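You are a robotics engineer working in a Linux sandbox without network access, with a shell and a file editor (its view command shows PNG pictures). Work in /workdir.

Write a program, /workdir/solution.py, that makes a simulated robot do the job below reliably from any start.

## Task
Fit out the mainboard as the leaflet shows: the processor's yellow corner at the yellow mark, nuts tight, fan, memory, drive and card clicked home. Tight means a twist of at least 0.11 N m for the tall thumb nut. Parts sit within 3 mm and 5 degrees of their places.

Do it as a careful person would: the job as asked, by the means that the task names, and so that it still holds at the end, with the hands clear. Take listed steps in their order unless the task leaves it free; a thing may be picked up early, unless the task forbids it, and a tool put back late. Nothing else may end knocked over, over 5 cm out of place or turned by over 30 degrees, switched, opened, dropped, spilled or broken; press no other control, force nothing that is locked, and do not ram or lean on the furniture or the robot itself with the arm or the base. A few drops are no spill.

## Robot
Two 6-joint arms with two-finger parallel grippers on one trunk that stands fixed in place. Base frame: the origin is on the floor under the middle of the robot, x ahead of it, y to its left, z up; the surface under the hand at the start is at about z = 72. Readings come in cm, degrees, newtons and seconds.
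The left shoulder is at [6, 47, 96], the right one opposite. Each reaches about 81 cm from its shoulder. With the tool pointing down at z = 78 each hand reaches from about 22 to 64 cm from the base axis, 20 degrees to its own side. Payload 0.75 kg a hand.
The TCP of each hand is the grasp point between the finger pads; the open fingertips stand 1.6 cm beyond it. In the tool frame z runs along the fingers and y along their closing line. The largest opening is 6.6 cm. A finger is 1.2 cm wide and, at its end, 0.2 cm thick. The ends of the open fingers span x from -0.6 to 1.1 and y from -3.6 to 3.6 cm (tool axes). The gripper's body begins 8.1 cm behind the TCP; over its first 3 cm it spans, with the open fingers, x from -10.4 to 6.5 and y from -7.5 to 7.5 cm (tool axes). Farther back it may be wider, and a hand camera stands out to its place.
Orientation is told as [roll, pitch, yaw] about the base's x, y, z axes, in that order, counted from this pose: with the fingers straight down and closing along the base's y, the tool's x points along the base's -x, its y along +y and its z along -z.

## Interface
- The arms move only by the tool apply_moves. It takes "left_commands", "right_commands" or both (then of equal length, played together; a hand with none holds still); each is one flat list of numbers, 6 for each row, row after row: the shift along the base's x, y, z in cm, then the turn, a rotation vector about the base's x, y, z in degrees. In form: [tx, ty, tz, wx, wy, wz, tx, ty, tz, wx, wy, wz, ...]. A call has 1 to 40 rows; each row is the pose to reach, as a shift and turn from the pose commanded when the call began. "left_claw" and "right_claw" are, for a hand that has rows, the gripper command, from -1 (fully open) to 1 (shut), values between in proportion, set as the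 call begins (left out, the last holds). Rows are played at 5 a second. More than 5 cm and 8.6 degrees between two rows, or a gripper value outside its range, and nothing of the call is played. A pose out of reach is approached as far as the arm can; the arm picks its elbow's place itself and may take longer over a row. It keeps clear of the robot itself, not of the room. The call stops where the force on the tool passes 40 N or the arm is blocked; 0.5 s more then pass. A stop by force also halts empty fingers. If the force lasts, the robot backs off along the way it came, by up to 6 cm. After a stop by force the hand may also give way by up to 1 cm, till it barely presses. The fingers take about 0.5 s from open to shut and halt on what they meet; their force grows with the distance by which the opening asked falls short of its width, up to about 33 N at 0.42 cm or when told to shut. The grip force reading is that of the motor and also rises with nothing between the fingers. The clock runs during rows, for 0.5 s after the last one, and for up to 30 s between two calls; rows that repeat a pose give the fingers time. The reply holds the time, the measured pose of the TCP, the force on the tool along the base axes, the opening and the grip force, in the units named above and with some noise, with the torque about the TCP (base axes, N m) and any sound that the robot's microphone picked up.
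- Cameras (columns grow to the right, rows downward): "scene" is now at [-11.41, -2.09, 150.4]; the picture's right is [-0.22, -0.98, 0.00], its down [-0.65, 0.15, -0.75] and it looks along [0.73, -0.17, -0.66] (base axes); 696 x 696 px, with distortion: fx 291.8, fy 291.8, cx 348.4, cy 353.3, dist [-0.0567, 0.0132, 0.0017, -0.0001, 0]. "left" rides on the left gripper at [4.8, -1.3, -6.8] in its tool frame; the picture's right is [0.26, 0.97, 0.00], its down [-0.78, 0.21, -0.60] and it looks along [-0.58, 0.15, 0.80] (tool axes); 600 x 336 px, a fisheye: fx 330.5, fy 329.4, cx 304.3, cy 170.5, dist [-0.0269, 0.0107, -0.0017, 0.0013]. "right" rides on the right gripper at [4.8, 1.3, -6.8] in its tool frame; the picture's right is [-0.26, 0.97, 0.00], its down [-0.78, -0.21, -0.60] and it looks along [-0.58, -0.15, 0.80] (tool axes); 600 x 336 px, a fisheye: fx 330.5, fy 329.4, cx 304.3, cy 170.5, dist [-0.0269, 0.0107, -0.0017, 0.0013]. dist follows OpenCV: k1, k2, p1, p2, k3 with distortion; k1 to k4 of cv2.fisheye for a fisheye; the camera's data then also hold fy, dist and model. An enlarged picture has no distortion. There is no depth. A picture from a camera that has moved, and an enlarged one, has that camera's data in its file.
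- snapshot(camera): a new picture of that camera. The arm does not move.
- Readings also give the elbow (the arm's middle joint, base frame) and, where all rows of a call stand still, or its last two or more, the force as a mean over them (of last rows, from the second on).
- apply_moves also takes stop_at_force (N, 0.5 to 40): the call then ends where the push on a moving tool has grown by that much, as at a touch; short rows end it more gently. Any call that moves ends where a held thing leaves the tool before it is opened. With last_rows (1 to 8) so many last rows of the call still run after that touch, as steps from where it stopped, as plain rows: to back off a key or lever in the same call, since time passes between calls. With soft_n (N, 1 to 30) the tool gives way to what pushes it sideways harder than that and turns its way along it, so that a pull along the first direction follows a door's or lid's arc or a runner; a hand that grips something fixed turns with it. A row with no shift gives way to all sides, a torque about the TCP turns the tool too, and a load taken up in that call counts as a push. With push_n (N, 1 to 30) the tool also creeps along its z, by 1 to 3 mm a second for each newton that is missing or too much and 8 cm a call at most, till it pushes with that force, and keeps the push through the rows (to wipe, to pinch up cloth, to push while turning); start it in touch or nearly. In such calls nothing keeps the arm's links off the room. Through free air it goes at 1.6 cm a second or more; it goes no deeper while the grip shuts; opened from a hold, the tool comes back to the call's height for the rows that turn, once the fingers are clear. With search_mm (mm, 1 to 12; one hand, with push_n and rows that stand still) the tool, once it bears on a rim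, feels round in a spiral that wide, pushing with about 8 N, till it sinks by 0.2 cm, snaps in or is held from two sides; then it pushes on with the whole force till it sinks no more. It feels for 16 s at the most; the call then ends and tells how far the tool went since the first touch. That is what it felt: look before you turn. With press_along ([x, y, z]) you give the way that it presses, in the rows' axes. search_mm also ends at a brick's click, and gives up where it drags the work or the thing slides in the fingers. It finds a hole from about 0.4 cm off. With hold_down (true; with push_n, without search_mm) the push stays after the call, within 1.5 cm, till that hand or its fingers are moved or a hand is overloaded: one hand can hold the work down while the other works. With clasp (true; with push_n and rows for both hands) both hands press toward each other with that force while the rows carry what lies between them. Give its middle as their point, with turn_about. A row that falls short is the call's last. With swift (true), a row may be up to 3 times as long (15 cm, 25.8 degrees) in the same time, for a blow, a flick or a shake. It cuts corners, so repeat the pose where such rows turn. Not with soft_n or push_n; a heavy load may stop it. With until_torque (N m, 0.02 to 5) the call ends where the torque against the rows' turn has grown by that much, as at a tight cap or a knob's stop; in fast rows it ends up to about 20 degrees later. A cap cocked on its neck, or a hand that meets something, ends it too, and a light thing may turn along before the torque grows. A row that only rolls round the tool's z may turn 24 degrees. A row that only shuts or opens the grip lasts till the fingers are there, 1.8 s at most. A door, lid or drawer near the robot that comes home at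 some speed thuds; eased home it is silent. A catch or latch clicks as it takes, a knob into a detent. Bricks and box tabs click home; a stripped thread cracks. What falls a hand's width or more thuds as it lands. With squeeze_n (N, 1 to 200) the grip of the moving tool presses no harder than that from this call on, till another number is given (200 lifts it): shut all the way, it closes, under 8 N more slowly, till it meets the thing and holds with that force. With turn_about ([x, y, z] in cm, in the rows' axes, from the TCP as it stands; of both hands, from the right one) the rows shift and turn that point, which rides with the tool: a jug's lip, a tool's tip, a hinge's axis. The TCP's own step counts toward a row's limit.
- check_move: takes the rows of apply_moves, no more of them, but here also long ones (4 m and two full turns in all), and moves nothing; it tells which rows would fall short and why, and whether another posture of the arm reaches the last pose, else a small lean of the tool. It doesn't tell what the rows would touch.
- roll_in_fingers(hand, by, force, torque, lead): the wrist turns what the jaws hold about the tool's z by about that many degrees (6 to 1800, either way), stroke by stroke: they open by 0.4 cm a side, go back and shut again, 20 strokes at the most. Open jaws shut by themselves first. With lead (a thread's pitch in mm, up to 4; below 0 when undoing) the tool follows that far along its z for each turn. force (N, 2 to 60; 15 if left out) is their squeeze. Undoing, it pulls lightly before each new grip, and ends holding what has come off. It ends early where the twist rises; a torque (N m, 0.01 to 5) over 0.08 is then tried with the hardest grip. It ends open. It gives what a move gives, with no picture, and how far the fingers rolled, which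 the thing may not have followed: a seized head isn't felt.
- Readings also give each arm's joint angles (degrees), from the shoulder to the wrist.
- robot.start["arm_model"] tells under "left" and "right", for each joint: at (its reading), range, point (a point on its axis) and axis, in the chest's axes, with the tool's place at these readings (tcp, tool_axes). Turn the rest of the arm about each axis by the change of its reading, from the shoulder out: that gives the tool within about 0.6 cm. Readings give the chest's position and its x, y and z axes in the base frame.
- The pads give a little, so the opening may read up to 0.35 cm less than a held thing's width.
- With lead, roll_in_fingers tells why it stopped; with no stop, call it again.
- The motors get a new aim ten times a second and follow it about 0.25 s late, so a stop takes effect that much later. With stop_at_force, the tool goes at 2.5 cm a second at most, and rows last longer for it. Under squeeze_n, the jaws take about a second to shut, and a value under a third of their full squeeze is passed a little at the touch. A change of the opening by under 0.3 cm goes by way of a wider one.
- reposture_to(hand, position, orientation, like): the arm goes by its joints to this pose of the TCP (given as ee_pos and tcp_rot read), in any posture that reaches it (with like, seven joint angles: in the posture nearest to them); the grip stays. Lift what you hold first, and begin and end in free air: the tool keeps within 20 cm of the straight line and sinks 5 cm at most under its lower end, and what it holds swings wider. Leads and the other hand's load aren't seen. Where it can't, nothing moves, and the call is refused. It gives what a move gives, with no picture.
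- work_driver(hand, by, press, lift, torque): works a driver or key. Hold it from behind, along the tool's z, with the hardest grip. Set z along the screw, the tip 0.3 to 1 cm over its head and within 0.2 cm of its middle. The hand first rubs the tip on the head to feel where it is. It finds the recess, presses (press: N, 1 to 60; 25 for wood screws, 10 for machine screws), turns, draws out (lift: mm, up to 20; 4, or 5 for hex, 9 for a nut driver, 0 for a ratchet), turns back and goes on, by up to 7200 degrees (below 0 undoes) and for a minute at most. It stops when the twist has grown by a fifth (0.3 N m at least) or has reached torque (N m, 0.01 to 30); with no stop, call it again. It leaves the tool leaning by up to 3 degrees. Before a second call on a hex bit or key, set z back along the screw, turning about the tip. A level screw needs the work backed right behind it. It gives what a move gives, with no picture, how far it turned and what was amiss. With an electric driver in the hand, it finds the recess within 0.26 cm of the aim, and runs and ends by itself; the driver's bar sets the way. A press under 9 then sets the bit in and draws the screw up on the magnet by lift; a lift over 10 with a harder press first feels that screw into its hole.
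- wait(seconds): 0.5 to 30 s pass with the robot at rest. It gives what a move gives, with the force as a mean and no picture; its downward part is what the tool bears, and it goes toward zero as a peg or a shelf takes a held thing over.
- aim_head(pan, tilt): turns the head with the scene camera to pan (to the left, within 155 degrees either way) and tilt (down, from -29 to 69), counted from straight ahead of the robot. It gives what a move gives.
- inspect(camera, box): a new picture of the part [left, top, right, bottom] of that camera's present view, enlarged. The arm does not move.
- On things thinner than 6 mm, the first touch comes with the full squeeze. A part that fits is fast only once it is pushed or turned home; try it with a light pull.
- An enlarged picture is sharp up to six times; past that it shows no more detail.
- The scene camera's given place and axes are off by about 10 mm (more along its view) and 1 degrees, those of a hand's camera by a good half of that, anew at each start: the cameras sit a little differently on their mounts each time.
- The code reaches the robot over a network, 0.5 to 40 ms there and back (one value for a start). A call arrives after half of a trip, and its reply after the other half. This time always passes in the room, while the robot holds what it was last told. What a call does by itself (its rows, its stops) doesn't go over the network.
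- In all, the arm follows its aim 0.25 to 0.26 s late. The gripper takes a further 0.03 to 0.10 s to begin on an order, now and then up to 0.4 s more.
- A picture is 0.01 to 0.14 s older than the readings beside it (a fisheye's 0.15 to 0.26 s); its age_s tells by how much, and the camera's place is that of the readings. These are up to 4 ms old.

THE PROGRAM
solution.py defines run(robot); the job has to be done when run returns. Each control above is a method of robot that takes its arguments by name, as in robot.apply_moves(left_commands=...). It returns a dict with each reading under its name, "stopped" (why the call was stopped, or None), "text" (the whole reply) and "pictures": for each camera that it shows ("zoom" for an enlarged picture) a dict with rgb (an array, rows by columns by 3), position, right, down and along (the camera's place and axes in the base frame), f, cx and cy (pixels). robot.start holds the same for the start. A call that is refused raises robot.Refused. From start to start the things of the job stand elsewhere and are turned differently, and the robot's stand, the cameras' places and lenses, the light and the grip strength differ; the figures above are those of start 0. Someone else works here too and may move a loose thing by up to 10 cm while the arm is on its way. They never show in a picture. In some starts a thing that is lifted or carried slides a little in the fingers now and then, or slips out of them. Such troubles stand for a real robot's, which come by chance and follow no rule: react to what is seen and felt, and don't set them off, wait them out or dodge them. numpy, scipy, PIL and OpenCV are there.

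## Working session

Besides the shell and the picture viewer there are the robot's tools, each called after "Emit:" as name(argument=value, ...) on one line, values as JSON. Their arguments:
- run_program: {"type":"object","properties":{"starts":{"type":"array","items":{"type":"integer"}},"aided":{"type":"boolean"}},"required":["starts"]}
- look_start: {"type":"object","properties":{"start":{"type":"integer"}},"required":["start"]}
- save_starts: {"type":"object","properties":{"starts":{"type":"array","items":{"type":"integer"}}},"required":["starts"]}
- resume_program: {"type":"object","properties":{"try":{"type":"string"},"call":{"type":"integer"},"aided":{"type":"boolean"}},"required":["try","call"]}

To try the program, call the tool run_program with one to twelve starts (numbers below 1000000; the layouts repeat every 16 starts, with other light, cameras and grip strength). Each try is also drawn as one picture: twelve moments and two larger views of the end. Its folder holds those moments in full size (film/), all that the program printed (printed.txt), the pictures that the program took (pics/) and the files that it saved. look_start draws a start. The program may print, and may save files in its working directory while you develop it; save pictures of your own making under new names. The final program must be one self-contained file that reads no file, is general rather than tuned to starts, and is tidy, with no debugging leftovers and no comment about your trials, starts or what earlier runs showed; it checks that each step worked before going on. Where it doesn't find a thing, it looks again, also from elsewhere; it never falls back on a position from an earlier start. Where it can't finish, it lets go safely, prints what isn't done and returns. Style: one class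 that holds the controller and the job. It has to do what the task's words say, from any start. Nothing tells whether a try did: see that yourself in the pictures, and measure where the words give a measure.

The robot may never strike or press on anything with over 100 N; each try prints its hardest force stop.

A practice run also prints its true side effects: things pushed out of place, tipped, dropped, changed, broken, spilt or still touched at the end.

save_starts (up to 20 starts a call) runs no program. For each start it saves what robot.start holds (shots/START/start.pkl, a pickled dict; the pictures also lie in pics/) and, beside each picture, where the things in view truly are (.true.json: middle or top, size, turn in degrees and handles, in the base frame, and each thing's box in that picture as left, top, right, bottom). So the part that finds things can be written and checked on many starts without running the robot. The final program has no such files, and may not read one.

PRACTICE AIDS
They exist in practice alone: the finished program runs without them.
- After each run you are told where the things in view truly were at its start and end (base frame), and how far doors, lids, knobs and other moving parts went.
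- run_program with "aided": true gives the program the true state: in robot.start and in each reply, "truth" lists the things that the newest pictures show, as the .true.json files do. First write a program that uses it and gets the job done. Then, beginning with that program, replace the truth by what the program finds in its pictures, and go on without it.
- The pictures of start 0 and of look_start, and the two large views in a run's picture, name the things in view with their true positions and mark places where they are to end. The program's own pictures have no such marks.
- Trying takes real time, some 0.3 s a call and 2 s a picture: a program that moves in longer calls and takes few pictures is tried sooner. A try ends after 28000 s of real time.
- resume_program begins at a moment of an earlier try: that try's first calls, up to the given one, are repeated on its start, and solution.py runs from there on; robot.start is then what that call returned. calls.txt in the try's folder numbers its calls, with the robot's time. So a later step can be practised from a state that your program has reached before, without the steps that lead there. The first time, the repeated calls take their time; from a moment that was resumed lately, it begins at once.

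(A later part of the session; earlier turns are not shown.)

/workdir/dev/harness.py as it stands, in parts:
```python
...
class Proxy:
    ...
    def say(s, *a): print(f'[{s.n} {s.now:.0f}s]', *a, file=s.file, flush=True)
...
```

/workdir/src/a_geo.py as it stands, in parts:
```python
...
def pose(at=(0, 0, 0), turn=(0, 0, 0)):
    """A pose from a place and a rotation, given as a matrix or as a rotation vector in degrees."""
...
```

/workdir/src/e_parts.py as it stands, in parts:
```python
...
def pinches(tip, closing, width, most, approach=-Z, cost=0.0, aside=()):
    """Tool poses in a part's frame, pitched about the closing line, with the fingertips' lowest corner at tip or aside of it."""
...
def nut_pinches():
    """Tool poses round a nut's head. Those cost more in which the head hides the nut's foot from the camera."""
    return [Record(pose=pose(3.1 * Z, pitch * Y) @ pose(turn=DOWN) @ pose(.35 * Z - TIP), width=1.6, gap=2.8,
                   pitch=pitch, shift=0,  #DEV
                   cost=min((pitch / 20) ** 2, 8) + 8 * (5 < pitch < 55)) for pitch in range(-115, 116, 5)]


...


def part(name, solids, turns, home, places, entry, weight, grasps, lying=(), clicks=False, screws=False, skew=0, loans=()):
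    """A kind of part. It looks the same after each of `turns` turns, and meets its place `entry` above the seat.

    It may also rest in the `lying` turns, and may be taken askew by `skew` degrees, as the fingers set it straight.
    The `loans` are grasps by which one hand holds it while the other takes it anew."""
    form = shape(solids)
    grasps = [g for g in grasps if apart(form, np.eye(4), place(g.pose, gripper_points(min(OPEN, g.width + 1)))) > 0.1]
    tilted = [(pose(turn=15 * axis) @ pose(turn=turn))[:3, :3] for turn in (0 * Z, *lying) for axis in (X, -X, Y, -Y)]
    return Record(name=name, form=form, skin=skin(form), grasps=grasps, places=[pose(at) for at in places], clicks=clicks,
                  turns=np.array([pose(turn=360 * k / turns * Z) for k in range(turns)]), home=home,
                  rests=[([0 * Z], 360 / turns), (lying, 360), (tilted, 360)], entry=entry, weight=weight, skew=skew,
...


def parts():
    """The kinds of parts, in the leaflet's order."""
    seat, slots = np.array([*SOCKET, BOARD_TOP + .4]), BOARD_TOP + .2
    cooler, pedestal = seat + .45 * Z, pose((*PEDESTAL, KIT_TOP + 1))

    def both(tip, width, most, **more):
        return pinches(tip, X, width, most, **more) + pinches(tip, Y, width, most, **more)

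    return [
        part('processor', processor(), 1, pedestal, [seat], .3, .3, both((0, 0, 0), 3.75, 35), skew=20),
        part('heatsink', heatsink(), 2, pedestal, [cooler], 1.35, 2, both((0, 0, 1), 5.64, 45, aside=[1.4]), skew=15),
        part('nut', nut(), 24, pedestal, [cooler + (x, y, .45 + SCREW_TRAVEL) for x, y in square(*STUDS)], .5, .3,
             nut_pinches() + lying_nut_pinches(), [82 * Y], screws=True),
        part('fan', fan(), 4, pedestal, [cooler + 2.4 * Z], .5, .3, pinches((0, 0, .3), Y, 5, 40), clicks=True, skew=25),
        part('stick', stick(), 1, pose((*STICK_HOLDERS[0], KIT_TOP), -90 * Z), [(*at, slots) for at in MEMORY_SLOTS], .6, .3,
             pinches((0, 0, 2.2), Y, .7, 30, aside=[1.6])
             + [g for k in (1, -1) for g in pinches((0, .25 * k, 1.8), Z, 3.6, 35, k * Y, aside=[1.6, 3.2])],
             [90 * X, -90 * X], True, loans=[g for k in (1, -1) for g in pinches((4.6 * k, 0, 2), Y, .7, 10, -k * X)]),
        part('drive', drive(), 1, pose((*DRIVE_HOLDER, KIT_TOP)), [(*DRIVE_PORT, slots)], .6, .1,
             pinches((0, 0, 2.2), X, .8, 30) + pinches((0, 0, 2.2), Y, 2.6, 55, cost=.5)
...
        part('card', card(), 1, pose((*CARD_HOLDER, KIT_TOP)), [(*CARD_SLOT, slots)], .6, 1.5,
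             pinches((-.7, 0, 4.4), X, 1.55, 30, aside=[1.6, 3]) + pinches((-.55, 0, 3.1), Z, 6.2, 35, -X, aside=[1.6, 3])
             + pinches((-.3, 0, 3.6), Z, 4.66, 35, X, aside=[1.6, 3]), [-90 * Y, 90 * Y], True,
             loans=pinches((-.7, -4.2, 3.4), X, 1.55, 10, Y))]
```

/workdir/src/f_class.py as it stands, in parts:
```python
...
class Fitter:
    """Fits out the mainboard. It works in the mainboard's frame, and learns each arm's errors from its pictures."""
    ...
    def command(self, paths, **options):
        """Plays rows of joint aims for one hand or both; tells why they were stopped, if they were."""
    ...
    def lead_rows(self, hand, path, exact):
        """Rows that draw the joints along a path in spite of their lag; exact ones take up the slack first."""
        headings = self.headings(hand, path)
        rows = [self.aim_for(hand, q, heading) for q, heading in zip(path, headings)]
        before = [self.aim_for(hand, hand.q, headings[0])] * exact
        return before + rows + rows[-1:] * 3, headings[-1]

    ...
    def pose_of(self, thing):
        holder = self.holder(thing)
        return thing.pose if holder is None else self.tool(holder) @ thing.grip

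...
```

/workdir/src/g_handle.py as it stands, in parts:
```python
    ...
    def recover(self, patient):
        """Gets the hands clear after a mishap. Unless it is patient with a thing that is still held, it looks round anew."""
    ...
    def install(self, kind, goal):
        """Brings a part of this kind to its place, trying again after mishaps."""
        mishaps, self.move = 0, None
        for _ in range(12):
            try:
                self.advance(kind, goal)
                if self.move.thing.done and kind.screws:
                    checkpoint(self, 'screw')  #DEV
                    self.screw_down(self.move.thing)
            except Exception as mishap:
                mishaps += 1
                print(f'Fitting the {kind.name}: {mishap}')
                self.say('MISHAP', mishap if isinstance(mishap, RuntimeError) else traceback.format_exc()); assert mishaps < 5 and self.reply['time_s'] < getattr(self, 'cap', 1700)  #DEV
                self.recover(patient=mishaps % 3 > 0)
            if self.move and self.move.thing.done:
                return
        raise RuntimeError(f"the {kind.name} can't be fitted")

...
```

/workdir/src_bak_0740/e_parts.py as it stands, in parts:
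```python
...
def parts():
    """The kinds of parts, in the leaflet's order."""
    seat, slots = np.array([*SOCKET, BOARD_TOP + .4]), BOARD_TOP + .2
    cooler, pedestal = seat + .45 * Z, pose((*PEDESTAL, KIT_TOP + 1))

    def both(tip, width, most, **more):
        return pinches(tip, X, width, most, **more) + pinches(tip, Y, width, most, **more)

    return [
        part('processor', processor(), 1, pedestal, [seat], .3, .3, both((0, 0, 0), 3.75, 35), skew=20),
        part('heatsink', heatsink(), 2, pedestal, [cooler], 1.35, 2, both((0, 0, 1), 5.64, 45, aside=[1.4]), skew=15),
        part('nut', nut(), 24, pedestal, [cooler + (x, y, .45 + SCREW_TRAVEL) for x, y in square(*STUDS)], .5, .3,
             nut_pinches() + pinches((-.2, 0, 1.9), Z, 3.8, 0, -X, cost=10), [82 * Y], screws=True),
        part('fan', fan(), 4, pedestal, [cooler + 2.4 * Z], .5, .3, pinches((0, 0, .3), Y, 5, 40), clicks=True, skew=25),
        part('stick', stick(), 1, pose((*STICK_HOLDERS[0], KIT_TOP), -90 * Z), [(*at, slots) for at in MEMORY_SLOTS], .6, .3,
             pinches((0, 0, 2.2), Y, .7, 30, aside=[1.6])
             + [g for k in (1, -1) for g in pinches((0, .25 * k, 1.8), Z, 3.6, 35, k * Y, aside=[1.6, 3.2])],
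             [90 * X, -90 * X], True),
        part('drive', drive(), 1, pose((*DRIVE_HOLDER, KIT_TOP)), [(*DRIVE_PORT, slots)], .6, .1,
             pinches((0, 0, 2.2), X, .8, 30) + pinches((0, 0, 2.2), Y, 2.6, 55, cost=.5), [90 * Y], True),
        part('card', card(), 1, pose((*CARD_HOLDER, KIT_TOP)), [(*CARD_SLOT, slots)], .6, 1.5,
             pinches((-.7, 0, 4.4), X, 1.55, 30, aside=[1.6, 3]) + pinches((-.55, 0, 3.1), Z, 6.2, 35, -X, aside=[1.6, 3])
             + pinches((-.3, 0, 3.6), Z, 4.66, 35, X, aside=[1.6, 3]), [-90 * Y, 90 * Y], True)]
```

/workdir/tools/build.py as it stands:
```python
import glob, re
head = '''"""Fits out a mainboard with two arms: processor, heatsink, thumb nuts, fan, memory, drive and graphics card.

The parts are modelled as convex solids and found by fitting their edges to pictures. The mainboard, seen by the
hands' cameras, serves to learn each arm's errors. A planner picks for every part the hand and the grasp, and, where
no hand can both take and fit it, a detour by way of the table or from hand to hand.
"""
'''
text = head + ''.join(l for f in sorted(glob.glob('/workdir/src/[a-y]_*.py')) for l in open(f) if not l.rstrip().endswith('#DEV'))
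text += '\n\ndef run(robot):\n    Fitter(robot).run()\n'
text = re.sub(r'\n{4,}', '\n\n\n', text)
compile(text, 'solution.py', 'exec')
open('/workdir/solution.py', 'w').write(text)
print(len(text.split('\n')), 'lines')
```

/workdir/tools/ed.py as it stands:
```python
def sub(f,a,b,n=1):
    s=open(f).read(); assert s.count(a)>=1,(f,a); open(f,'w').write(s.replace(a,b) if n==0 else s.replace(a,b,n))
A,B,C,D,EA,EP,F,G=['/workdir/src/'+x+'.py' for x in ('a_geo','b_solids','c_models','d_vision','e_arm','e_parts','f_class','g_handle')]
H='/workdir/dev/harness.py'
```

```bash
cd /workdir; grep -n "there_and_back\|def passing\|loans" src/*.py | cut -c1-140; python - <<'P'
exec(open('/workdir/tools/ed.py').read())
sub(EP,'''def part(name,''','''def lying_nut_pinches():
    """Tool poses for a nut that lies where there is little room: narrowly round its head or its stem, or end to end."""
    return [Record(pose=pose(height * Z, side * pitch * Y) @ pose(turn=DOWN) @ pose(depth * Z - TIP), width=width, gap=width + .6,
                   pitch=side * pitch, shift=height,  #DEV
                   cost=15) for height, width, depth in ((3.1, 1.6, .3), (1.8, .9, .25), (.9, .9, .25))
            for side in (1, -1) for pitch in (50, 70, 90, 110)] + pinches((-.2, 0, 1.9), Z, 3.8, 30, -X, cost=10)


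def part(name,''')
sub(EP,"nut_pinches() + pinches((-.2, 0, 1.9), Z, 3.8, 0, -X, cost=10), [82 * Y]","nut_pinches() + lying_nut_pinches(), [82 * Y]")
sub(EP,'''pinches((0, 0, 2.2), X, .8, 30) + pinches((0, 0, 2.2), Y, 2.6, 55, cost=.5), [90 * Y], True),''',
'''pinches((0, 0, 2.2), X, .8, 30) + pinches((0, 0, 2.2), Y, 2.6, 55, cost=.5)
             + [g for k in (1, -1) for g in pinches((.3 * k, 0, 1.4), Y, 2.6, 25, k * X, cost=3)]
             + [g for k in (1, -1) for g in pinches((.3 * k, 0, 1.8), Z, 3.6, 25, k * X, cost=6)], [90 * Y], True,
             loans=[g for k in (1, -1) for z in (1.3, 3) for g in pinches((0, .2 * k, z), X, .8, 10, k * Y)]),''')
P
export OMP_NUM_THREADS=1 OPENBLAS_NUM_THREADS=1; (timeout 500 python dev/t62.py drive "[0,12,6,9,2,3,13,14]" 6 > /tmp/a.txt 2>&1 &  timeout 500 python dev/t62.py nut "[0,12,6]" 4 > /tmp/b.txt 2>&1; wait); cat /tmp/a.txt /tmp/b.txt
```

```text
src/e_parts.py:32:def part(name, solids, turns, home, places, entry, weight, grasps, lying=(), clicks=False, screws=False, skew=0, loans=())
src/e_parts.py:36:    The `loans` are grasps by which one hand holds it while the other takes it anew."""
src/e_parts.py:43:                  lying=lying, screws=screws, stands=bool(home[1, 3] > 0), loans=loans)
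src/e_parts.py:63:             [90 * X, -90 * X], True, loans=[g for k in (1, -1) for g in pinches((4.6 * k, 0, 2), Y, .7, 10, -k * X)]),
src/e_parts.py:69:             loans=pinches((-.7, -4.2, 3.4), X, 1.55, 10, Y))]
src/g_handle.py:81:    def passing(self, h, firsts, take, seconds, give, limit):
src/g_handle.py:103:    def there_and_back(self, kind, h, take, give, limit):
src/g_handle.py:106:        for loan in kind.loans:
src/g_handle.py:125:        for way, worth in ((self.from_hand_to_hand, 3 * DETOUR), (self.there_and_back, 8 * DETOUR)):
0 drive (-7,-34,1.9) 12rT 2s | (-7,-7,4.0) 15rT 1s | (-7,-34,1.9) 12rT 1s | (-7,-14,1.7) 12r 2s | (-9,-34,1.9) 7r 1s | (-9,-22,1.9) 6r 1s
12 drive (-8,-33,1.9) 12rT 2s | (-11,-7,3.2) 7r 1s | (-7,-35,1.9) 12rT 2s | (-9,-13,3.0) 13rT 2s | (-7,-36,1.9) 14rT 2s | (-8,-32,1.9) 13rT 2s
6 drive (-8,-36,1.9) 20rT 2s | (-8,-20,1.9) 10r 1s | (-6,-35,1.9) 15rT 2s | (-9,-10,3.3) 6r 2s | (-6,-35,1.9) 18rT 2s | (-8,-25,1.2) 18rT 2s
9 drive (-9,-35,1.9) 7r 2s | (-7,-18,1.9) 16rT 2s | (-6,-35,1.9) 25rT 2s | (-8,-15,1.9) 5r 1s | (-10,-35,1.7) 7r 1s | (-8,-28,1.9) 6r 1s
2 drive (-6,-34,1.9) 9r 1s | (-7,-22,1.9) 12rH 2s | (-7,-35,1.9) 6r 1s | (-11,-21,1.9) 5r 1s | (-10,-35,1.7) 9r 1s | (-8,-8,4.0) 12lT 2s
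3 drive (-7,-36,1.9) 12rH 2s | (-8,-27,1.2) 21rHH 4s | (-8,-34,1.9) 12rH 2s | (-9,-22,1.9) 12rH 2s | (-7,-33,1.9) 12rH 2s | (-7,-19,1.9) 12rH 2s
13 drive (-10,-34,1.9) 6r 1s | (-8,-23,1.9) 5r 1s | (-7,-35,1.9) 12rH 2s | (-9,-8,4.0) 12rH 2s | (-9,-33,1.9) 9r 1s | (-7,-20,1.9) 6r 1s
14 drive (-7,-35,1.9) 8r 1s | (-9,-23,1.9) 14r 1s | (-5,-36,1.2) 28rT 2s | (-10,-26,1.9) 8r 2s | (-8,-34,1.9) 20rT 2s | (-8,-23,1.9) 9r 2s
0 nut (-16,21,0.0) 12lT 3s | (6,7,4.5) 17rT 3s | (-16,21,1.1) 12lT 3s | (2,7,4.6) 12rT 3s
0 nut (-16,37,0.0) 12lT 3s | (-7,18,1.2) 8r 3s | (-16,38,1.1) 8lT 2s | (2,-1,6.4) 10r 3s
0 nut (-5,23,1.2) 11lT 3s | (-3,14,1.2) 16rT 3s | (-4,22,1.2) 8lT 3s | (-4,18,2.2) 6r 3s
0 nut (-7,29,1.2) 8lT 3s | (-3,11,5.8) 5r 3s | (-6,31,1.2) 7lT 2s | (-2,5,4.3) 18rT 3s
12 nut (-14,18,1.2) 15rT 3s | (-8,14,1.2) 13r 3s | (-17,19,-0.0) 9lT 3s | (-0,7,4.5) 16rT 3s
12 nut (-14,35,1.2) 11lT 3s | (-2,13,1.8) 19lT 3s | (-18,35,-0.0) 16r 3s | (-8,21,1.2) 9rT 3s
12 nut (-6,34,1.2) 5l 3s | (-4,21,2.2) 5l 2s | (-7,33,1.2) 8l 2s | (-8,19,1.2) 17rT 3s
12 nut (-19,26,-0.0) 17lT 3s | (-2,2,3.2) 4r 3s | (-16,25,1.1) 8lT 3s | (-11,16,1.2) 9lT 3s
6 nut (-8,17,1.2) 6l 3s | (-3,12,5.7) 8r 3s | (-7,19,1.2) 9r 3s | (-1,15,1.2) 9l 3s
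6 nut (-18,34,-0.0) 16lT 3s | (-9,20,1.2) 12rT 3s | (-16,33,-0.0) 14lT 3s | (3,0,6.4) 12r 3s
6 nut (-12,31,2.2) 4l 0s | (-4,15,1.2) 14r 3s | (-10,29,2.3) 6l 3s | (-7,16,1.2) 6l 3s
6 nut (-12,23,1.2) 17lT 3s | (-13,16,1.2) 11l 3s | (-15,26,1.2) 14lT 3s | (-9,15,1.2) 7lT 3s
```

```bash
cd /workdir; cat > dev/stress.py <<'P'
# recovery drill: the dev run itself opens the fingers during a carry
_follow, _install, _screw = Fitter.follow, Fitter.install, Fitter.screw_down
def _dropping(self, hand, path, exact=False):
    thing = hand.held
    if thing is not None and getattr(thing, 'drops', 0) < self.drops.get(thing.kind.name, 0) and self.move.hand is hand and not getattr(self, 'calm', 0):
        if not hasattr(thing, 'fuse'): thing.fuse = self.rng.integers(1, 3)
        thing.fuse -= 1
        if thing.fuse == 0:
            del thing.fuse; thing.drops = getattr(thing, 'drops', 0) + 1
            rows, _ = self.lead_rows(hand, path, exact)
            k = len(rows) - 2 if exact else int(self.rng.integers(2, max(min(len(rows) - 2, 20), 3)))
            self.command([(hand, rows[:k])]); self.say('DRILL drop at', self.pose_of(thing)[:3, 3], k, len(rows))
            hand.gap = min(OPEN, hand.grasp.width + .5); self.command([(hand, rows[k:k + 2])]); hand.gap = 0; self.command([(hand, [hand.row] * 3)])
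            raise RuntimeError('DRILL')
    return _follow(self, hand, path, exact)
def _skipping(self, kind, goal):
    try: _install(self, kind, goal)
    except Exception as e:
        self.say('SKIPPED', kind.name, repr(e)); self.only = [k for k in self.only if k != kind.name]; self.calm = 1
        try: self.recover(False)
        except Exception as e: self.say('recover failed', repr(e))
        self.calm = 0
        if self.reply['time_s'] > self.cap: raise
def _some_screws(self, thing):
    self.screwed = getattr(self, 'screwed', -1) + 1
    self.no_screw = self.screwed not in self.screws; _screw(self, thing)
Fitter.follow, Fitter.install, Fitter.screw_down = _dropping, _skipping, _some_screws
def drill(robot, table):
    R = Proxy(robot); R.say('wall', time.strftime('%X')); f = Fitter(R); R.watch = True
    b = [t['centre'] for t in robot.start['truth'] if t['name'] == 'test mainboard'][0]
    f.drops, f.screws, f.cap = table[round(b[0]), round(b[1])]; f.only = list(f.drops); f.rng = np.random.default_rng(int(robot.start['left_force'][0] * 100) % 997)
    f.run(); R.say('wall', time.strftime('%X'))
    pickle.dump(R.log, open('log.pkl', 'wb'))
P
cat > solution.py <<'P'
exec(open('/workdir/dev/harness.py').read()); exec(open('/workdir/dev/stress.py').read())
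def run(robot):
    right = dict(stick=1, drive=2, card=2)
    drill(robot, {(45, -3): (dict(processor=1, heatsink=0, nut=0, fan=1), [0, 3], 1100), (50, -18): (dict(processor=0, heatsink=1, nut=1), [1], 1100),
                  (40, -18): (right, [], 1100), (50, 2): (right, [], 1100)})
P
python - <<'P'
exec(open('/workdir/tools/ed.py').read())
sub(G,"assert mishaps < 5 and","assert mishaps < 6 and")
P
export OMP_NUM_THREADS=1 OPENBLAS_NUM_THREADS=1; python -m pyflakes --version 2>/dev/null; cp solution.py /tmp/sol_dev.py; python tools/build.py; python - <<'P'
import ast,builtins,re
s=open('/workdir/solution.py').read(); t=ast.parse(s)
meths={n.name for c in t.body if isinstance(c,ast.ClassDef) for n in c.body if isinstance(n,ast.FunctionDef)}
used=set(re.findall(r'self\.(\w+)',s)); print('unknown attrs',used-meths); print('unused methods',meths-used)
top={n.name for n in t.body if isinstance(n,(ast.FunctionDef,ast.ClassDef))}|{x.id for n in t.body if isinstance(n,ast.Assign) for tg in n.targets for x in ast.walk(tg) if isinstance(x,ast.Name)}
print('unused top',[n for n in top if len(re.findall(r'\b'+n+r'\b',s))<2])
names={n.id for n in ast.walk(t) if isinstance(n,ast.Name) and isinstance(n.ctx,ast.Load)}
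stores={n.id for n in ast.walk(t) if isinstance(n,ast.Name) and isinstance(n.ctx,ast.Store)}|{a.arg for a in ast.walk(t) if isinstance(a,ast.arg)}|{n.name for n in ast.walk(t) if isinstance(n,(ast.FunctionDef,ast.ExceptHandler))}
print('undefined',names-stores-top-set(dir(builtins)))
P
cp /tmp/sol_dev.py solution.py
```

```text
1797 lines
unknown attrs {'robot', 'move', 'base', 'kinds', 'room', 'kit', 'board', 'hands', 'kit_pose', 'things', 'reply', 'scene', 'right', 'left', 'bulk'}
unused methods {'run', '__init__'}
unused top []
undefined {'cv2', 'Rotation', 'ConvexHull', 'np', 're', 'Record'}
```

Emit:
run_program(starts=[63,48,60,50], aided=true)

```text
start 63: the program ran to its end; ended at 1024 s after 212 calls; force stops 0; side effects: none; picture: runs/045_start63/film.png
truly, at the start (base frame, cm): processor middle [42.0, 16.0, 74.4], turned -90.0 degrees; finned heatsink middle [38.5, 39.2, 74.0], turned 24.0 degrees; tall thumb nut middle [29.7, 16.6, 72.8], turned -7.0 degrees; tall thumb nut middle [34.5, 21.2, 75.1], turned -90.0 degrees; tall thumb nut middle [37.1, 25.6, 75.1], turned 23.0 degrees; tall thumb nut middle [37.4, 29.1, 75.1], turned -177.0 degrees; white heatsink fan middle [50.5, 16.0, 73.9], turned -90.0 degrees; red memory stick middle [34.9, -26.5, 75.0], turned -180.0 degrees; red memory stick middle [39.9, -26.5, 75.0], turned -180.0 degrees; plug-in drive middle [37.5, -38.0, 75.0], turned -90.0 degrees; graphics card middle [48.8, -27.0, 76.7], turned -90.0 degrees; test mainboard middle [45.3, -3.0, 75.6], turned -90.0 degrees; blue kit board middle [43.5, -3.0, 73.2], turned -90.0 degrees; mainboard leaflet middle [69.0, 9.1, 85.7], turned -92.0 degrees
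truly, at the end (base frame, cm): finned heatsink middle [47.9, -1.6, 77.5], turned 90.0 degrees; tall thumb nut middle [29.7, 16.6, 72.8], turned -7.0 degrees; tall thumb nut middle [34.5, 21.2, 75.1], turned -90.0 degrees; tall thumb nut middle [48.6, 2.4, 77.3], turned -89.0 degrees; tall thumb nut middle [37.4, 29.1, 75.1], turned -177.0 degrees; white heatsink fan middle [50.6, 15.8, 73.9], turned -91.0 degrees; red memory stick middle [34.9, -26.5, 75.0], turned 180.0 degrees; red memory stick middle [39.9, -26.5, 75.0], turned 180.0 degrees; plug-in drive middle [37.5, -38.0, 75.0], turned -90.0 degrees; graphics card middle [48.8, -27.0, 76.7], turned -90.0 degrees; laptop battery middle [33.0, -64.0, 72.8], turned -89.0 degrees; solid state drive middle [42.0, -60.0, 72.7], turned -92.0 degrees; blue brush middle [32.0, 71.3, 72.3], turned -82.0 degrees; blue parts tray middle [37.5, -71.0, 72.9], turned -90.0 degrees; plastic spudger middle [36.0, 71.0, 72.2], turned -94.0 degrees; solid state drive middle [42.0, -71.5, 72.7], turned -87.0 degrees
Fitting the processor: DRILL
Tightening a nut: the hand was stopped
Fitting the nut: the nut isn't where it was
Fitting the fan: DRILL
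Not fitted: nut, nut, nut, nut, fan, stick, stick, drive, card

start 48: the program ran to its end; ended at 801 s after 444 calls; force stops 0; side effects: none; picture: runs/045_start48/film.png
truly, at the start (base frame, cm): processor middle [47.0, 1.0, 74.4], turned -90.0 degrees; finned heatsink middle [55.7, 18.9, 74.6], turned -98.0 degrees; tall thumb nut middle [33.9, 2.1, 73.9], turned 94.0 degrees; tall thumb nut middle [45.3, 4.9, 75.1], turned 2.0 degrees; tall thumb nut middle [43.3, 12.8, 75.1], turned -12.0 degrees; tall thumb nut middle [35.0, 17.9, 73.9], turned 153.0 degrees; white heatsink fan middle [55.5, 1.0, 73.9], turned -90.0 degrees; red memory stick middle [39.9, -41.5, 75.0], turned -180.0 degrees; red memory stick middle [44.9, -41.5, 75.0], turned -180.0 degrees; plug-in drive middle [42.5, -53.0, 75.0], turned -90.0 degrees; graphics card middle [53.8, -42.0, 76.7], turned -90.0 degrees; blue kit board middle [48.5, -18.0, 73.2], turned -90.0 degrees; test mainboard middle [50.3, -18.0, 75.6], turned -90.0 degrees; computer mouse middle [75.4, -45.9, 74.1], turned -94.0 degrees
truly, at the end (base frame, cm): finned heatsink middle [52.6, -16.6, 77.5], turned -91.0 degrees; tall thumb nut middle [49.6, -20.5, 78.8], turned 75.0 degrees; tall thumb nut middle [55.7, -12.8, 78.8], turned -28.0 degrees; tall thumb nut middle [55.6, -20.6, 78.4], turned -2.0 degrees; tall thumb nut middle [49.7, -12.7, 78.8], turned 94.0 degrees; white heatsink fan middle [55.5, 1.0, 73.9], turned -90.0 degrees; red memory stick middle [39.9, -41.5, 75.0], turned -180.0 degrees; red memory stick middle [44.9, -41.5, 75.0], turned -180.0 degrees; plug-in drive middle [42.5, -53.0, 75.0], turned -90.0 degrees; graphics card middle [53.8, -42.0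, 76.7], turned -90.0 degrees; blue brush middle [37.0, 56.3, 72.3], turned -82.0 degrees; plastic spudger middle [41.0, 56.0, 72.2], turned -94.0 degrees; alcohol pad middle [49.0, 55.0, 73.4], turned -90.0 degrees; laptop battery middle [38.0, -79.0, 72.8], turned -89.0 degrees; solid state drive middle [47.0, -75.0, 72.7], turned -92.0 degrees
Fitting the heatsink: DRILL
Fitting the nut: DRILL
Fitting the nut: DRILL
Fitting the nut: DRILL
The twist of a nut reads 0.21 N m at the most.
Fitting the nut: DRILL
Not fitted: fan, stick, stick, drive, card

start 60: the program ran to its end; ended at 586 s after 294 calls; force stops 0; side effects: none; picture: runs/045_start60/film.png
truly, at the start (base frame, cm): processor middle [37.0, 1.0, 74.4], turned -90.0 degrees; finned heatsink middle [46.6, 15.3, 74.6], turned 15.0 degrees; tall thumb nut middle [24.7, 0.4, 73.9], turned 51.0 degrees; tall thumb nut middle [23.9, 7.8, 73.9], turned -114.0 degrees; tall thumb nut middle [32.7, 14.8, 75.1], turned -4.0 degrees; tall thumb nut middle [24.8, 17.5, 73.9], turned 79.0 degrees; white heatsink fan middle [44.1, 2.9, 73.9], turned 26.0 degrees; red memory stick middle [29.9, -41.5, 75.0], turned 180.0 degrees; red memory stick middle [34.9, -41.5, 75.0], turned 180.0 degrees; plug-in drive middle [32.5, -53.0, 75.0], turned -90.0 degrees; graphics card middle [43.8, -42.0, 76.7], turned -90.0 degrees; test mainboard middle [40.3, -18.0, 75.6], turned -90.0 degrees; blue kit board middle [38.5, -18.0, 73.2], turned -90.0 degrees; computer mouse middle [65.4, -45.9, 74.1], turned -94.0 degrees; mainboard leaflet middle [66.0, -4.7, 85.7], turned -94.0 degrees
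truly, at the end (base frame, cm): processor middle [37.0, 1.0, 74.4], turned -90.0 degrees; finned heatsink middle [46.6, 15.3, 74.6], turned 15.0 degrees; tall thumb nut middle [24.7, 0.4, 73.9], turned 51.0 degrees; tall thumb nut middle [23.9, 7.8, 73.9], turned -114.0 degrees; tall thumb nut middle [32.7, 14.8, 75.1], turned -4.0 degrees; tall thumb nut middle [24.8, 17.5, 73.9], turned 79.0 degrees; white heatsink fan middle [44.1, 2.9, 73.9], turned 26.0 degrees; red memory stick middle [28.1, -41.4, 74.0], turned 0.0 degrees; red memory stick middle [33.1, -41.5, 74.0], turned 0.0 degrees; plug-in drive middle [32.9, 8.1, 73.6], turned -151.0 degrees; graphics card middle [38.2, -26.2, 76.8], turned -85.0 degrees; blue brush middle [27.0, 56.3, 72.3], turned -82.0 degrees; plastic spudger middle [31.0, 56.0, 72.2], turned -94.0 degrees; alcohol pad middle [39.0, 55.0, 73.4], turned -90.0 degrees; blue kit board middle [38.5, -18.0, 73.2], turned -90.0 degrees; solid state drive middle [37.0, -75.0, 72.7], turned -92.0 degrees
Fitting the stick: DRILL
Fitting the stick: DRILL
Fitting the stick: out of reach
Fitting the stick: out of reach
Fitting the stick: out of reach
Fitting the stick: out of reach
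Fitting the drive: DRILL
Fitting the drive: DRILL
Fitting the drive: out of reach
Fitting the drive: out of reach
Fitting the drive: out of reach
Fitting the drive: out of reach
Fitting the card: DRILL
Fitting the card: DRILL
Fitting the card: the fingers missed the card
Fitting the card: the fingers missed the card
Fitting the card: the fingers missed the card
Fitting the card: the fingers missed the card
Not fitted: processor, heatsink, nut, nut, nut, nut, fan, stick, stick, drive, card

start 50: the program ran to its end; ended at 596 s after 271 calls; force stops 0; side effects: none; picture: runs/045_start50/film.png
truly, at the start (base frame, cm): processor middle [47.0, 21.0, 74.4], turned -90.0 degrees; finned heatsink middle [53.7, 40.1, 74.6], turned -72.0 degrees; tall thumb nut middle [34.7, 21.3, 73.9], turned -133.0 degrees; tall thumb nut middle [42.4, 24.2, 75.1], turned -109.0 degrees; tall thumb nut middle [44.2, 29.6, 75.1], turned -151.0 degrees; tall thumb nut middle [33.4, 39.2, 73.9], turned 175.0 degrees; white heatsink fan middle [55.5, 21.0, 73.9], turned -90.0 degrees; red memory stick middle [39.9, -21.5, 75.0], turned 180.0 degrees; red memory stick middle [44.9, -21.5, 75.0], turned 180.0 degrees; plug-in drive middle [42.5, -33.0, 75.0], turned -90.0 degrees; graphics card middle [51.7, -26.4, 74.9], turned -95.0 degrees; test mainboard middle [50.3, 2.0, 75.6], turned -90.0 degrees; blue kit board middle [48.5, 2.0, 73.2], turned -90.0 degrees; mainboard leaflet middle [74.5, 14.8, 85.7], turned -93.0 degrees
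truly, at the end (base frame, cm): processor middle [47.0, 21.0, 74.4], turned -90.0 degrees; finned heatsink middle [53.7, 40.1, 74.6], turned -72.0 degrees; tall thumb nut middle [34.7, 21.3, 73.9], turned -133.0 degrees; tall thumb nut middle [42.4, 24.2, 75.1], turned -109.0 degrees; tall thumb nut middle [44.2, 29.6, 75.1], turned -151.0 degrees; tall thumb nut middle [33.4, 39.2, 73.9], turned 175.0 degrees; white heatsink fan middle [55.5, 21.0, 73.9], turned -90.0 degrees; red memory stick middle [51.9, -7.2, 77.2], turned -90.0 degrees; red memory stick middle [51.9, -4.8, 77.2], turned -90.0 degrees; plug-in drive middle [42.3, -4.0, 77.2], turned 89.0 degrees; graphics card middle [42.8, 5.5, 78.9], turned -90.0 degrees; laptop battery middle [38.0, -59.0, 72.8], turned -89.0 degrees; solid state drive middle [47.0, -55.0, 72.7], turned -92.0 degrees; blue parts tray middle [42.5, -66.0, 72.9], turned -90.0 degrees; solid state drive middle [47.0, -66.5, 72.7], turned -87.0 degrees; blue brush middle [37.0, 76.3, 72.3], turned -82.0 degrees
Fitting the stick: DRILL
Fitting the stick: DRILL
Fitting the drive: DRILL
Fitting the drive: DRILL
Fitting the card: DRILL
Fitting the card: DRILL
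Not fitted: processor, heatsink, nut, nut, nut, nut, fan
```

```bash
cd /workdir; for s in 63 48 60 50; do echo == $s; grep wall runs/045_start$s/log.txt; done; grep -v "    follow" runs/045_start63/log.txt | sed -n '/checkpoint processor/,$p' | grep -v "took over\| check \|learn" | cut -c1-210 | head -130
```

```text
== 63
[0 0s] wall 08:06:38
[212 1024s] wall 08:37:59
== 48
[0 0s] wall 08:06:36
[444 800s] wall 08:27:43
== 60
[0 0s] wall 08:06:37
[294 586s] wall 08:21:21
== 50
[0 0s] wall 08:06:37
[271 596s] wall 08:22:33
[20 58s] checkpoint processor
[20 58s] PLAN processor left 4.4 pitch 25 0 skew 0.0 True []
[22 66s] sight processor False [(0.87, 0.22), (0.87, 0.21)] 421 [ 0.12 -0.1  -0.02 -1.31 -0.27  0.01]
[24 69s] sight processor False [(0.8, 0.18), (0.8, 0.18)] 644 [ 0.02  0.04 -0.01 -1.05 -0.81  0.19]
[25 72s] at grasp [ 0.01 -0.02 -0.01  0.12  0.07 -0.07]
[26 72s] gap 3.63 33.2
[27 74s] DRILL drop at [-3.14 18.88  4.85] 6 8
[29 77s] MISHAP DRILL
[36 84s] search processor [-3.  29.   1.2] 1 0.37
[36 84s] found [-3.28 18.89  2.23] [-0.02 -0.26 -0.35]
[36 84s] PLAN processor left 4.4 pitch 25 0 skew 0.0 True []
[38 98s] sight processor False [(0.88, 0.2), (0.88, 0.2)] 437 [ 0.13 -0.07 -0.04 -1.34 -0.07 -0.19]
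[40 101s] sight processor False [(0.8, 0.17), (0.81, 0.19)] 644 [-0.04 -0.01  0.02 -1.08 -1.02  0.17]
[41 104s] at grasp [-0.04  0.03 -0.07  0.18 -0.06 -0.21]
[42 105s] gap 3.42 33.1
[44 107s] sight processor False [(0.87, 0.23), (0.87, 0.23)] 574 [ 0.07 -0.03  0.    0.36  1.89 -0.74]
[46 111s] sight processor True [(0.89, 0.13), (0.89, 0.13)] 574 [-0.    0.   -0.01  0.12  0.3  -0.07]
[48 114s] sight processor True [(0.8, 0.11), (0.81, 0.12)] 574 [-0.    0.    0.01 -0.29  0.46 -0.12]
[49 117s] settled [ 0.03 -0.09  0.01 -0.15 -0.07 -0.08]
[49 117s] checkpoint lined
[50 119s] down 1 [-0.06  0.01 -0.15  0.22  0.05  0.01] [-10.3, 11.4, 5.3]
[52 120s] sight processor True [(0.87, 0.13), (0.87, 0.14)] 573 [ 0.   -0.01  0.03 -1.02 -0.49  0.08]
[52 120s] sits [ 0.1  -0.1   0.22 -1.43 -0.61 -0.03]
[52 120s] sits [ 0.1  -0.1   0.22 -1.43 -0.61 -0.03]
[56 126s] sight processor True [(0.8, 0.15), (0.79, 0.15)] 644 [-0.13  0.12 -0.24 -0.16 -1.23  0.78]
[56 126s] sits [-0.02  0.01 -0.   -1.61 -1.87  0.73]
[56 126s] checkpoint heatsink
[56 126s] PLAN heatsink left 3.7 pitch 25 0 skew 0.0 True []
[58 134s] sight heatsink False [(0.83, 0.31), (0.83, 0.31)] 964 [-0.1   0.03 -0.46 -0.69 -0.3  -0.17]
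[60 137s] sight heatsink False [(0.82, 0.28), (0.82, 0.28)] 1431 [ 0.04  0.06  0.02  0.44 -0.03  0.07]
[61 140s] at grasp [ 0.09 -0.05 -0.01  0.   -0.05 -0.16]
[62 141s] gap 5.55 32.9
[64 143s] sight heatsink False [(0.8, 0.26), (0.8, 0.26)] 1246 [-0.06  0.    0.08 -0.24 -0.19  0.03]
[66 150s] sight heatsink True [(0.81, 0.3), (0.81, 0.29)] 1099 [ 0.    0.02 -0.36  1.19  0.19  0.01]
[68 153s] sight heatsink True [(0.8, 0.29), (0.8, 0.29)] 1254 [-0.    0.    0.01  0.04 -0.03 -0.  ]
[72 161s] settled [ 0.03  0.08 -0.07  0.09  0.03  0.05]
[72 161s] checkpoint lined
[73 164s] down 1 [-0.11  0.13 -1.06  0.78  0.03 -0.04] [-10.4, 11.1, 14.7]
[75 165s] sight heatsink True [(0.81, 0.31), (0.81, 0.31)] 1170 [ 0.    0.04  0.01  0.96 -0.01  0.05]
[75 165s] sits [ 0.07 -0.11  1.19  0.2   0.15 -0.07]
[76 173s] apply_moves ['the left tool went since the first touch: [-0.03, 0.06, -1.27]', 'stopped in row 3 (left hand): it sank and bears again, or is held from two sides; the commanded pose is now the measured
[79 175s] sight heatsink True [(0.82, 0.25), (0.82, 0.25)] 1118 [ 0.    0.03  0.    0.51 -0.15  0.1 ]
[79 175s] sits [ 0.   -0.05 -0.04 -0.02  0.9  -0.72]
[79 175s] sits [ 0.   -0.05 -0.04 -0.02  0.9  -0.72]
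[83 181s] sight heatsink True [(0.84, 0.27), (0.84, 0.27)] 1409 [ 0.02  0.01 -0.01  0.31 -1.17  0.07]
[83 181s] sits [ 0.03 -0.05 -0.05  0.31 -0.19 -0.61]
[83 181s] checkpoint nut
[83 181s] PLAN nut left 2.1 pitch -20 0 skew 0.0 True []
[85 190s] sight nut False [(0.92, 0.41), (0.91, 0.41)] 244 [-0.14 -0.12 -0.17 -0.58 -0.2   0.21]
[87 192s] sight nut False [(0.79, 0.46), (0.79, 0.46)] 408 [-0.03 -0.03  0.14  0.59  0.23  0.49]
[88 195s] at grasp [ 0.07 -0.14  0.09 -0.23 -0.1   0.17]
[89 196s] gap 1.51 33.1
[91 198s] sight nut False [(0.73, 0.34), (0.73, 0.34)] 382 [ 0.04 -0.04  0.05 -0.5  -1.27 -0.11]
[93 204s] sight nut True [(0.72, 0.22), (0.72, 0.22)] 383 [-0.02  0.03  0.01  0.11 -0.23  0.16]
[95 207s] sight nut True [(0.69, 0.23), (0.69, 0.23)] 384 [ 0.01  0.   -0.    0.06  0.02 -0.13]
[98 213s] settled [-0.05  0.05 -0.18  0.18  0.09 -0.09]
[98 213s] checkpoint lined
[99 215s] down 1 [-0.01  0.04 -0.02  0.24  0.12 -0.05] [-9.9, 10.0, 1.4]
[101 216s] sight nut True [(0.72, 0.24), (0.72, 0.24)] 382 [ 0.02  0.01 -0.02  0.4  -0.07  0.09]
[101 216s] sits [-0.   -0.01 -0.01  0.31  0.08 -0.02]
[101 216s] sits [-0.   -0.01 -0.01  0.31  0.08 -0.02]
[105 222s] sight nut True [(0.68, 0.2), (0.69, 0.21)] 410 [-0.02 -0.   -0.01  0.15  0.05  1.49]
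[105 222s] sits [-0.01 -0.02 -0.03  0.43  0.11  1.48]
[105 222s] checkpoint screw
[105 222s] stance 161 left [135  18 180] 5.4 [45. 57. 50. -0. 54.  0.]
[105 222s] stance 60 left [135  18 180] 6.6 [45. 57. 50. -0. 54.  0.]
[105 222s] stance 40 left [135  18 180] 7.4 [45. 57. 50. -0. 54.  0.]
[105 222s] stance 28 left [135  18 180] 8.7 [45. 57. 50. -0. 54.  0.]
[112 235s] stroke 322 323 twist 0.059 astray [ 0.08  0.02 -0.12] [-0.02  0.22  0.02] [-0.1  -0.05  0.  ] tilt 6 1.48 33.7 ([50.8, 2.5, 78.9], -80.0)
[116 243s] stroke 322 647 twist 0.019 astray [ 0.    0.06 -0.23] [-0.17  0.23 -0.04] [-0.11  0.    0.  ] tilt 6 1.46 32.4 ([50.8, 2.5, 78.9], -43.0)
[119 250s] apply_moves ['stopped in row 8 (left hand): the held thing left the tool; the commanded pose is now the measured one']
[120 251s] MISHAP the hand was stopped
[125 257s] sight nut True [(0.25, 0.0), (0.24, 0.0)] 372 [-0.66 -0.18 -0.89 -3.04 11.83 -1.1 ]
[125 257s] MISHAP the nut isn't where it was
[131 264s] search nut [-3.   0.   1.2] 1 0.0
[131 264s] search nut [-3.   0.   1.2] 1 0.0
[131 264s] search nut [-3.   0.   1.2] 8 0.0
[131 264s] search nut [-3.  29.   1.2] 1 0.0
[131 264s] search nut [-3.  29.   1.2] 1 0.0
[131 264s] search nut [-3.  29.   1.2] 8 0.0
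[131 264s] search nut [ -3.  -29.    1.2] 1 0.0
[131 264s] search nut [ -3.  -29.    1.2] 1 0.0
[131 264s] search nut [ -3.  -29.    1.2] 8 0.0
[132 264s] search nut [5.6 5.3 1.2] 1 0.0
[132 264s] search nut [5.6 5.3 1.2] 1 0.0
[132 264s] search nut [5.6 5.3 1.2] 8 0.0
[134 328s] search nut [5.6 5.3 1.2] 1 0.0
[134 328s] search nut [5.6 5.3 1.2] 1 0.0
[134 328s] search nut [5.6 5.3 1.2] 8 0.0
[137 364s] search nut [-9.   0.   1.2] 1 0.0
[137 364s] search nut [-9.   0.   1.2] 1 0.0
[137 364s] search nut [-9.   0.   1.2] 8 0.0
[140 398s] search nut [-9.  29.   1.2] 1 0.0
[140 398s] search nut [-9.  29.   1.2] 1 0.0
[140 398s] search nut [-9.  29.   1.2] 8 0.0
[143 428s] search nut [ -9.  -29.    1.2] 1 0.0
[143 428s] search nut [ -9.  -29.    1.2] 1 0.0
[143 428s] search nut [ -9.  -29.    1.2] 8 0.0
[143 428s] SKIPPED nut RuntimeError("a nut isn't in sight")
[149 455s] search nut [-3.   0.   1.2] 1 0.0
[149 455s] search nut [-3.   0.   1.2] 1 0.0
[149 455s] search nut [-3.   0.   1.2] 8 0.0
[149 455s] search nut [-3.  29.   1.2] 1 0.0
[149 455s] search nut [-3.  29.   1.2] 1 0.0
[149 455s] search nut [-3.  29.   1.2] 8 0.0
[149 455s] search nut [ -3.  -29.    1.2] 1 0.0
[149 455s] search nut [ -3.  -29.    1.2] 1 0.0
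[149 455s] search nut [ -3.  -29.    1.2] 8 0.0
[150 455s] search nut [5.6 5.3 1.2] 1 0.0
[150 455s] search nut [5.6 5.3 1.2] 1 0.0
[150 455s] search nut [5.6 5.3 1.2] 8 0.0
[152 518s] search nut [5.6 5.3 1.2] 1 0.0
[152 518s] search nut [5.6 5.3 1.2] 1 0.0
[152 518s] search nut [5.6 5.3 1.2] 8 0.0
[155 550s] search nut [-9.   0.   1.2] 1 0.0
[155 550s] search nut [-9.   0.   1.2] 1 0.0
[155 550s] search nut [-9.   0.   1.2] 8 0.0
[158 581s] search nut [-9.  29.   1.2] 1 0.0
[158 581s] search nut [-9.  29.   1.2] 1 0.0
[158 581s] search nut [-9.  29.   1.2] 8 0.0
[161 608s] search nut [ -9.  -29.    1.2] 1 0.0
[161 608s] search nut [ -9.  -29.    1.2] 1 0.0
[161 608s] search nut [ -9.  -29.    1.2] 8 0.0
[161 608s] recover failed RuntimeError("a nut isn't in sight")
[161 608s] checkpoint fan
[161 608s] PLAN fan left 3.7 pitch 25 0 skew 0.0 True []
[164 639s] sight fan False [(0.97, 0.41), (0.97, 0.41)] 654 [-0.08  0.01 -0.03 -0.1   0.1  -0.05]
[166 642s] sight fan False [(0.95, 0.29), (0.95, 0.29)] 941 [0.01 0.01 0.01 0.09 0.22 0.14]
[167 644s] at grasp [-0.01 -0.09  0.09 -0.23  0.17  0.04]
[168 646s] gap 4.9 33.3
```

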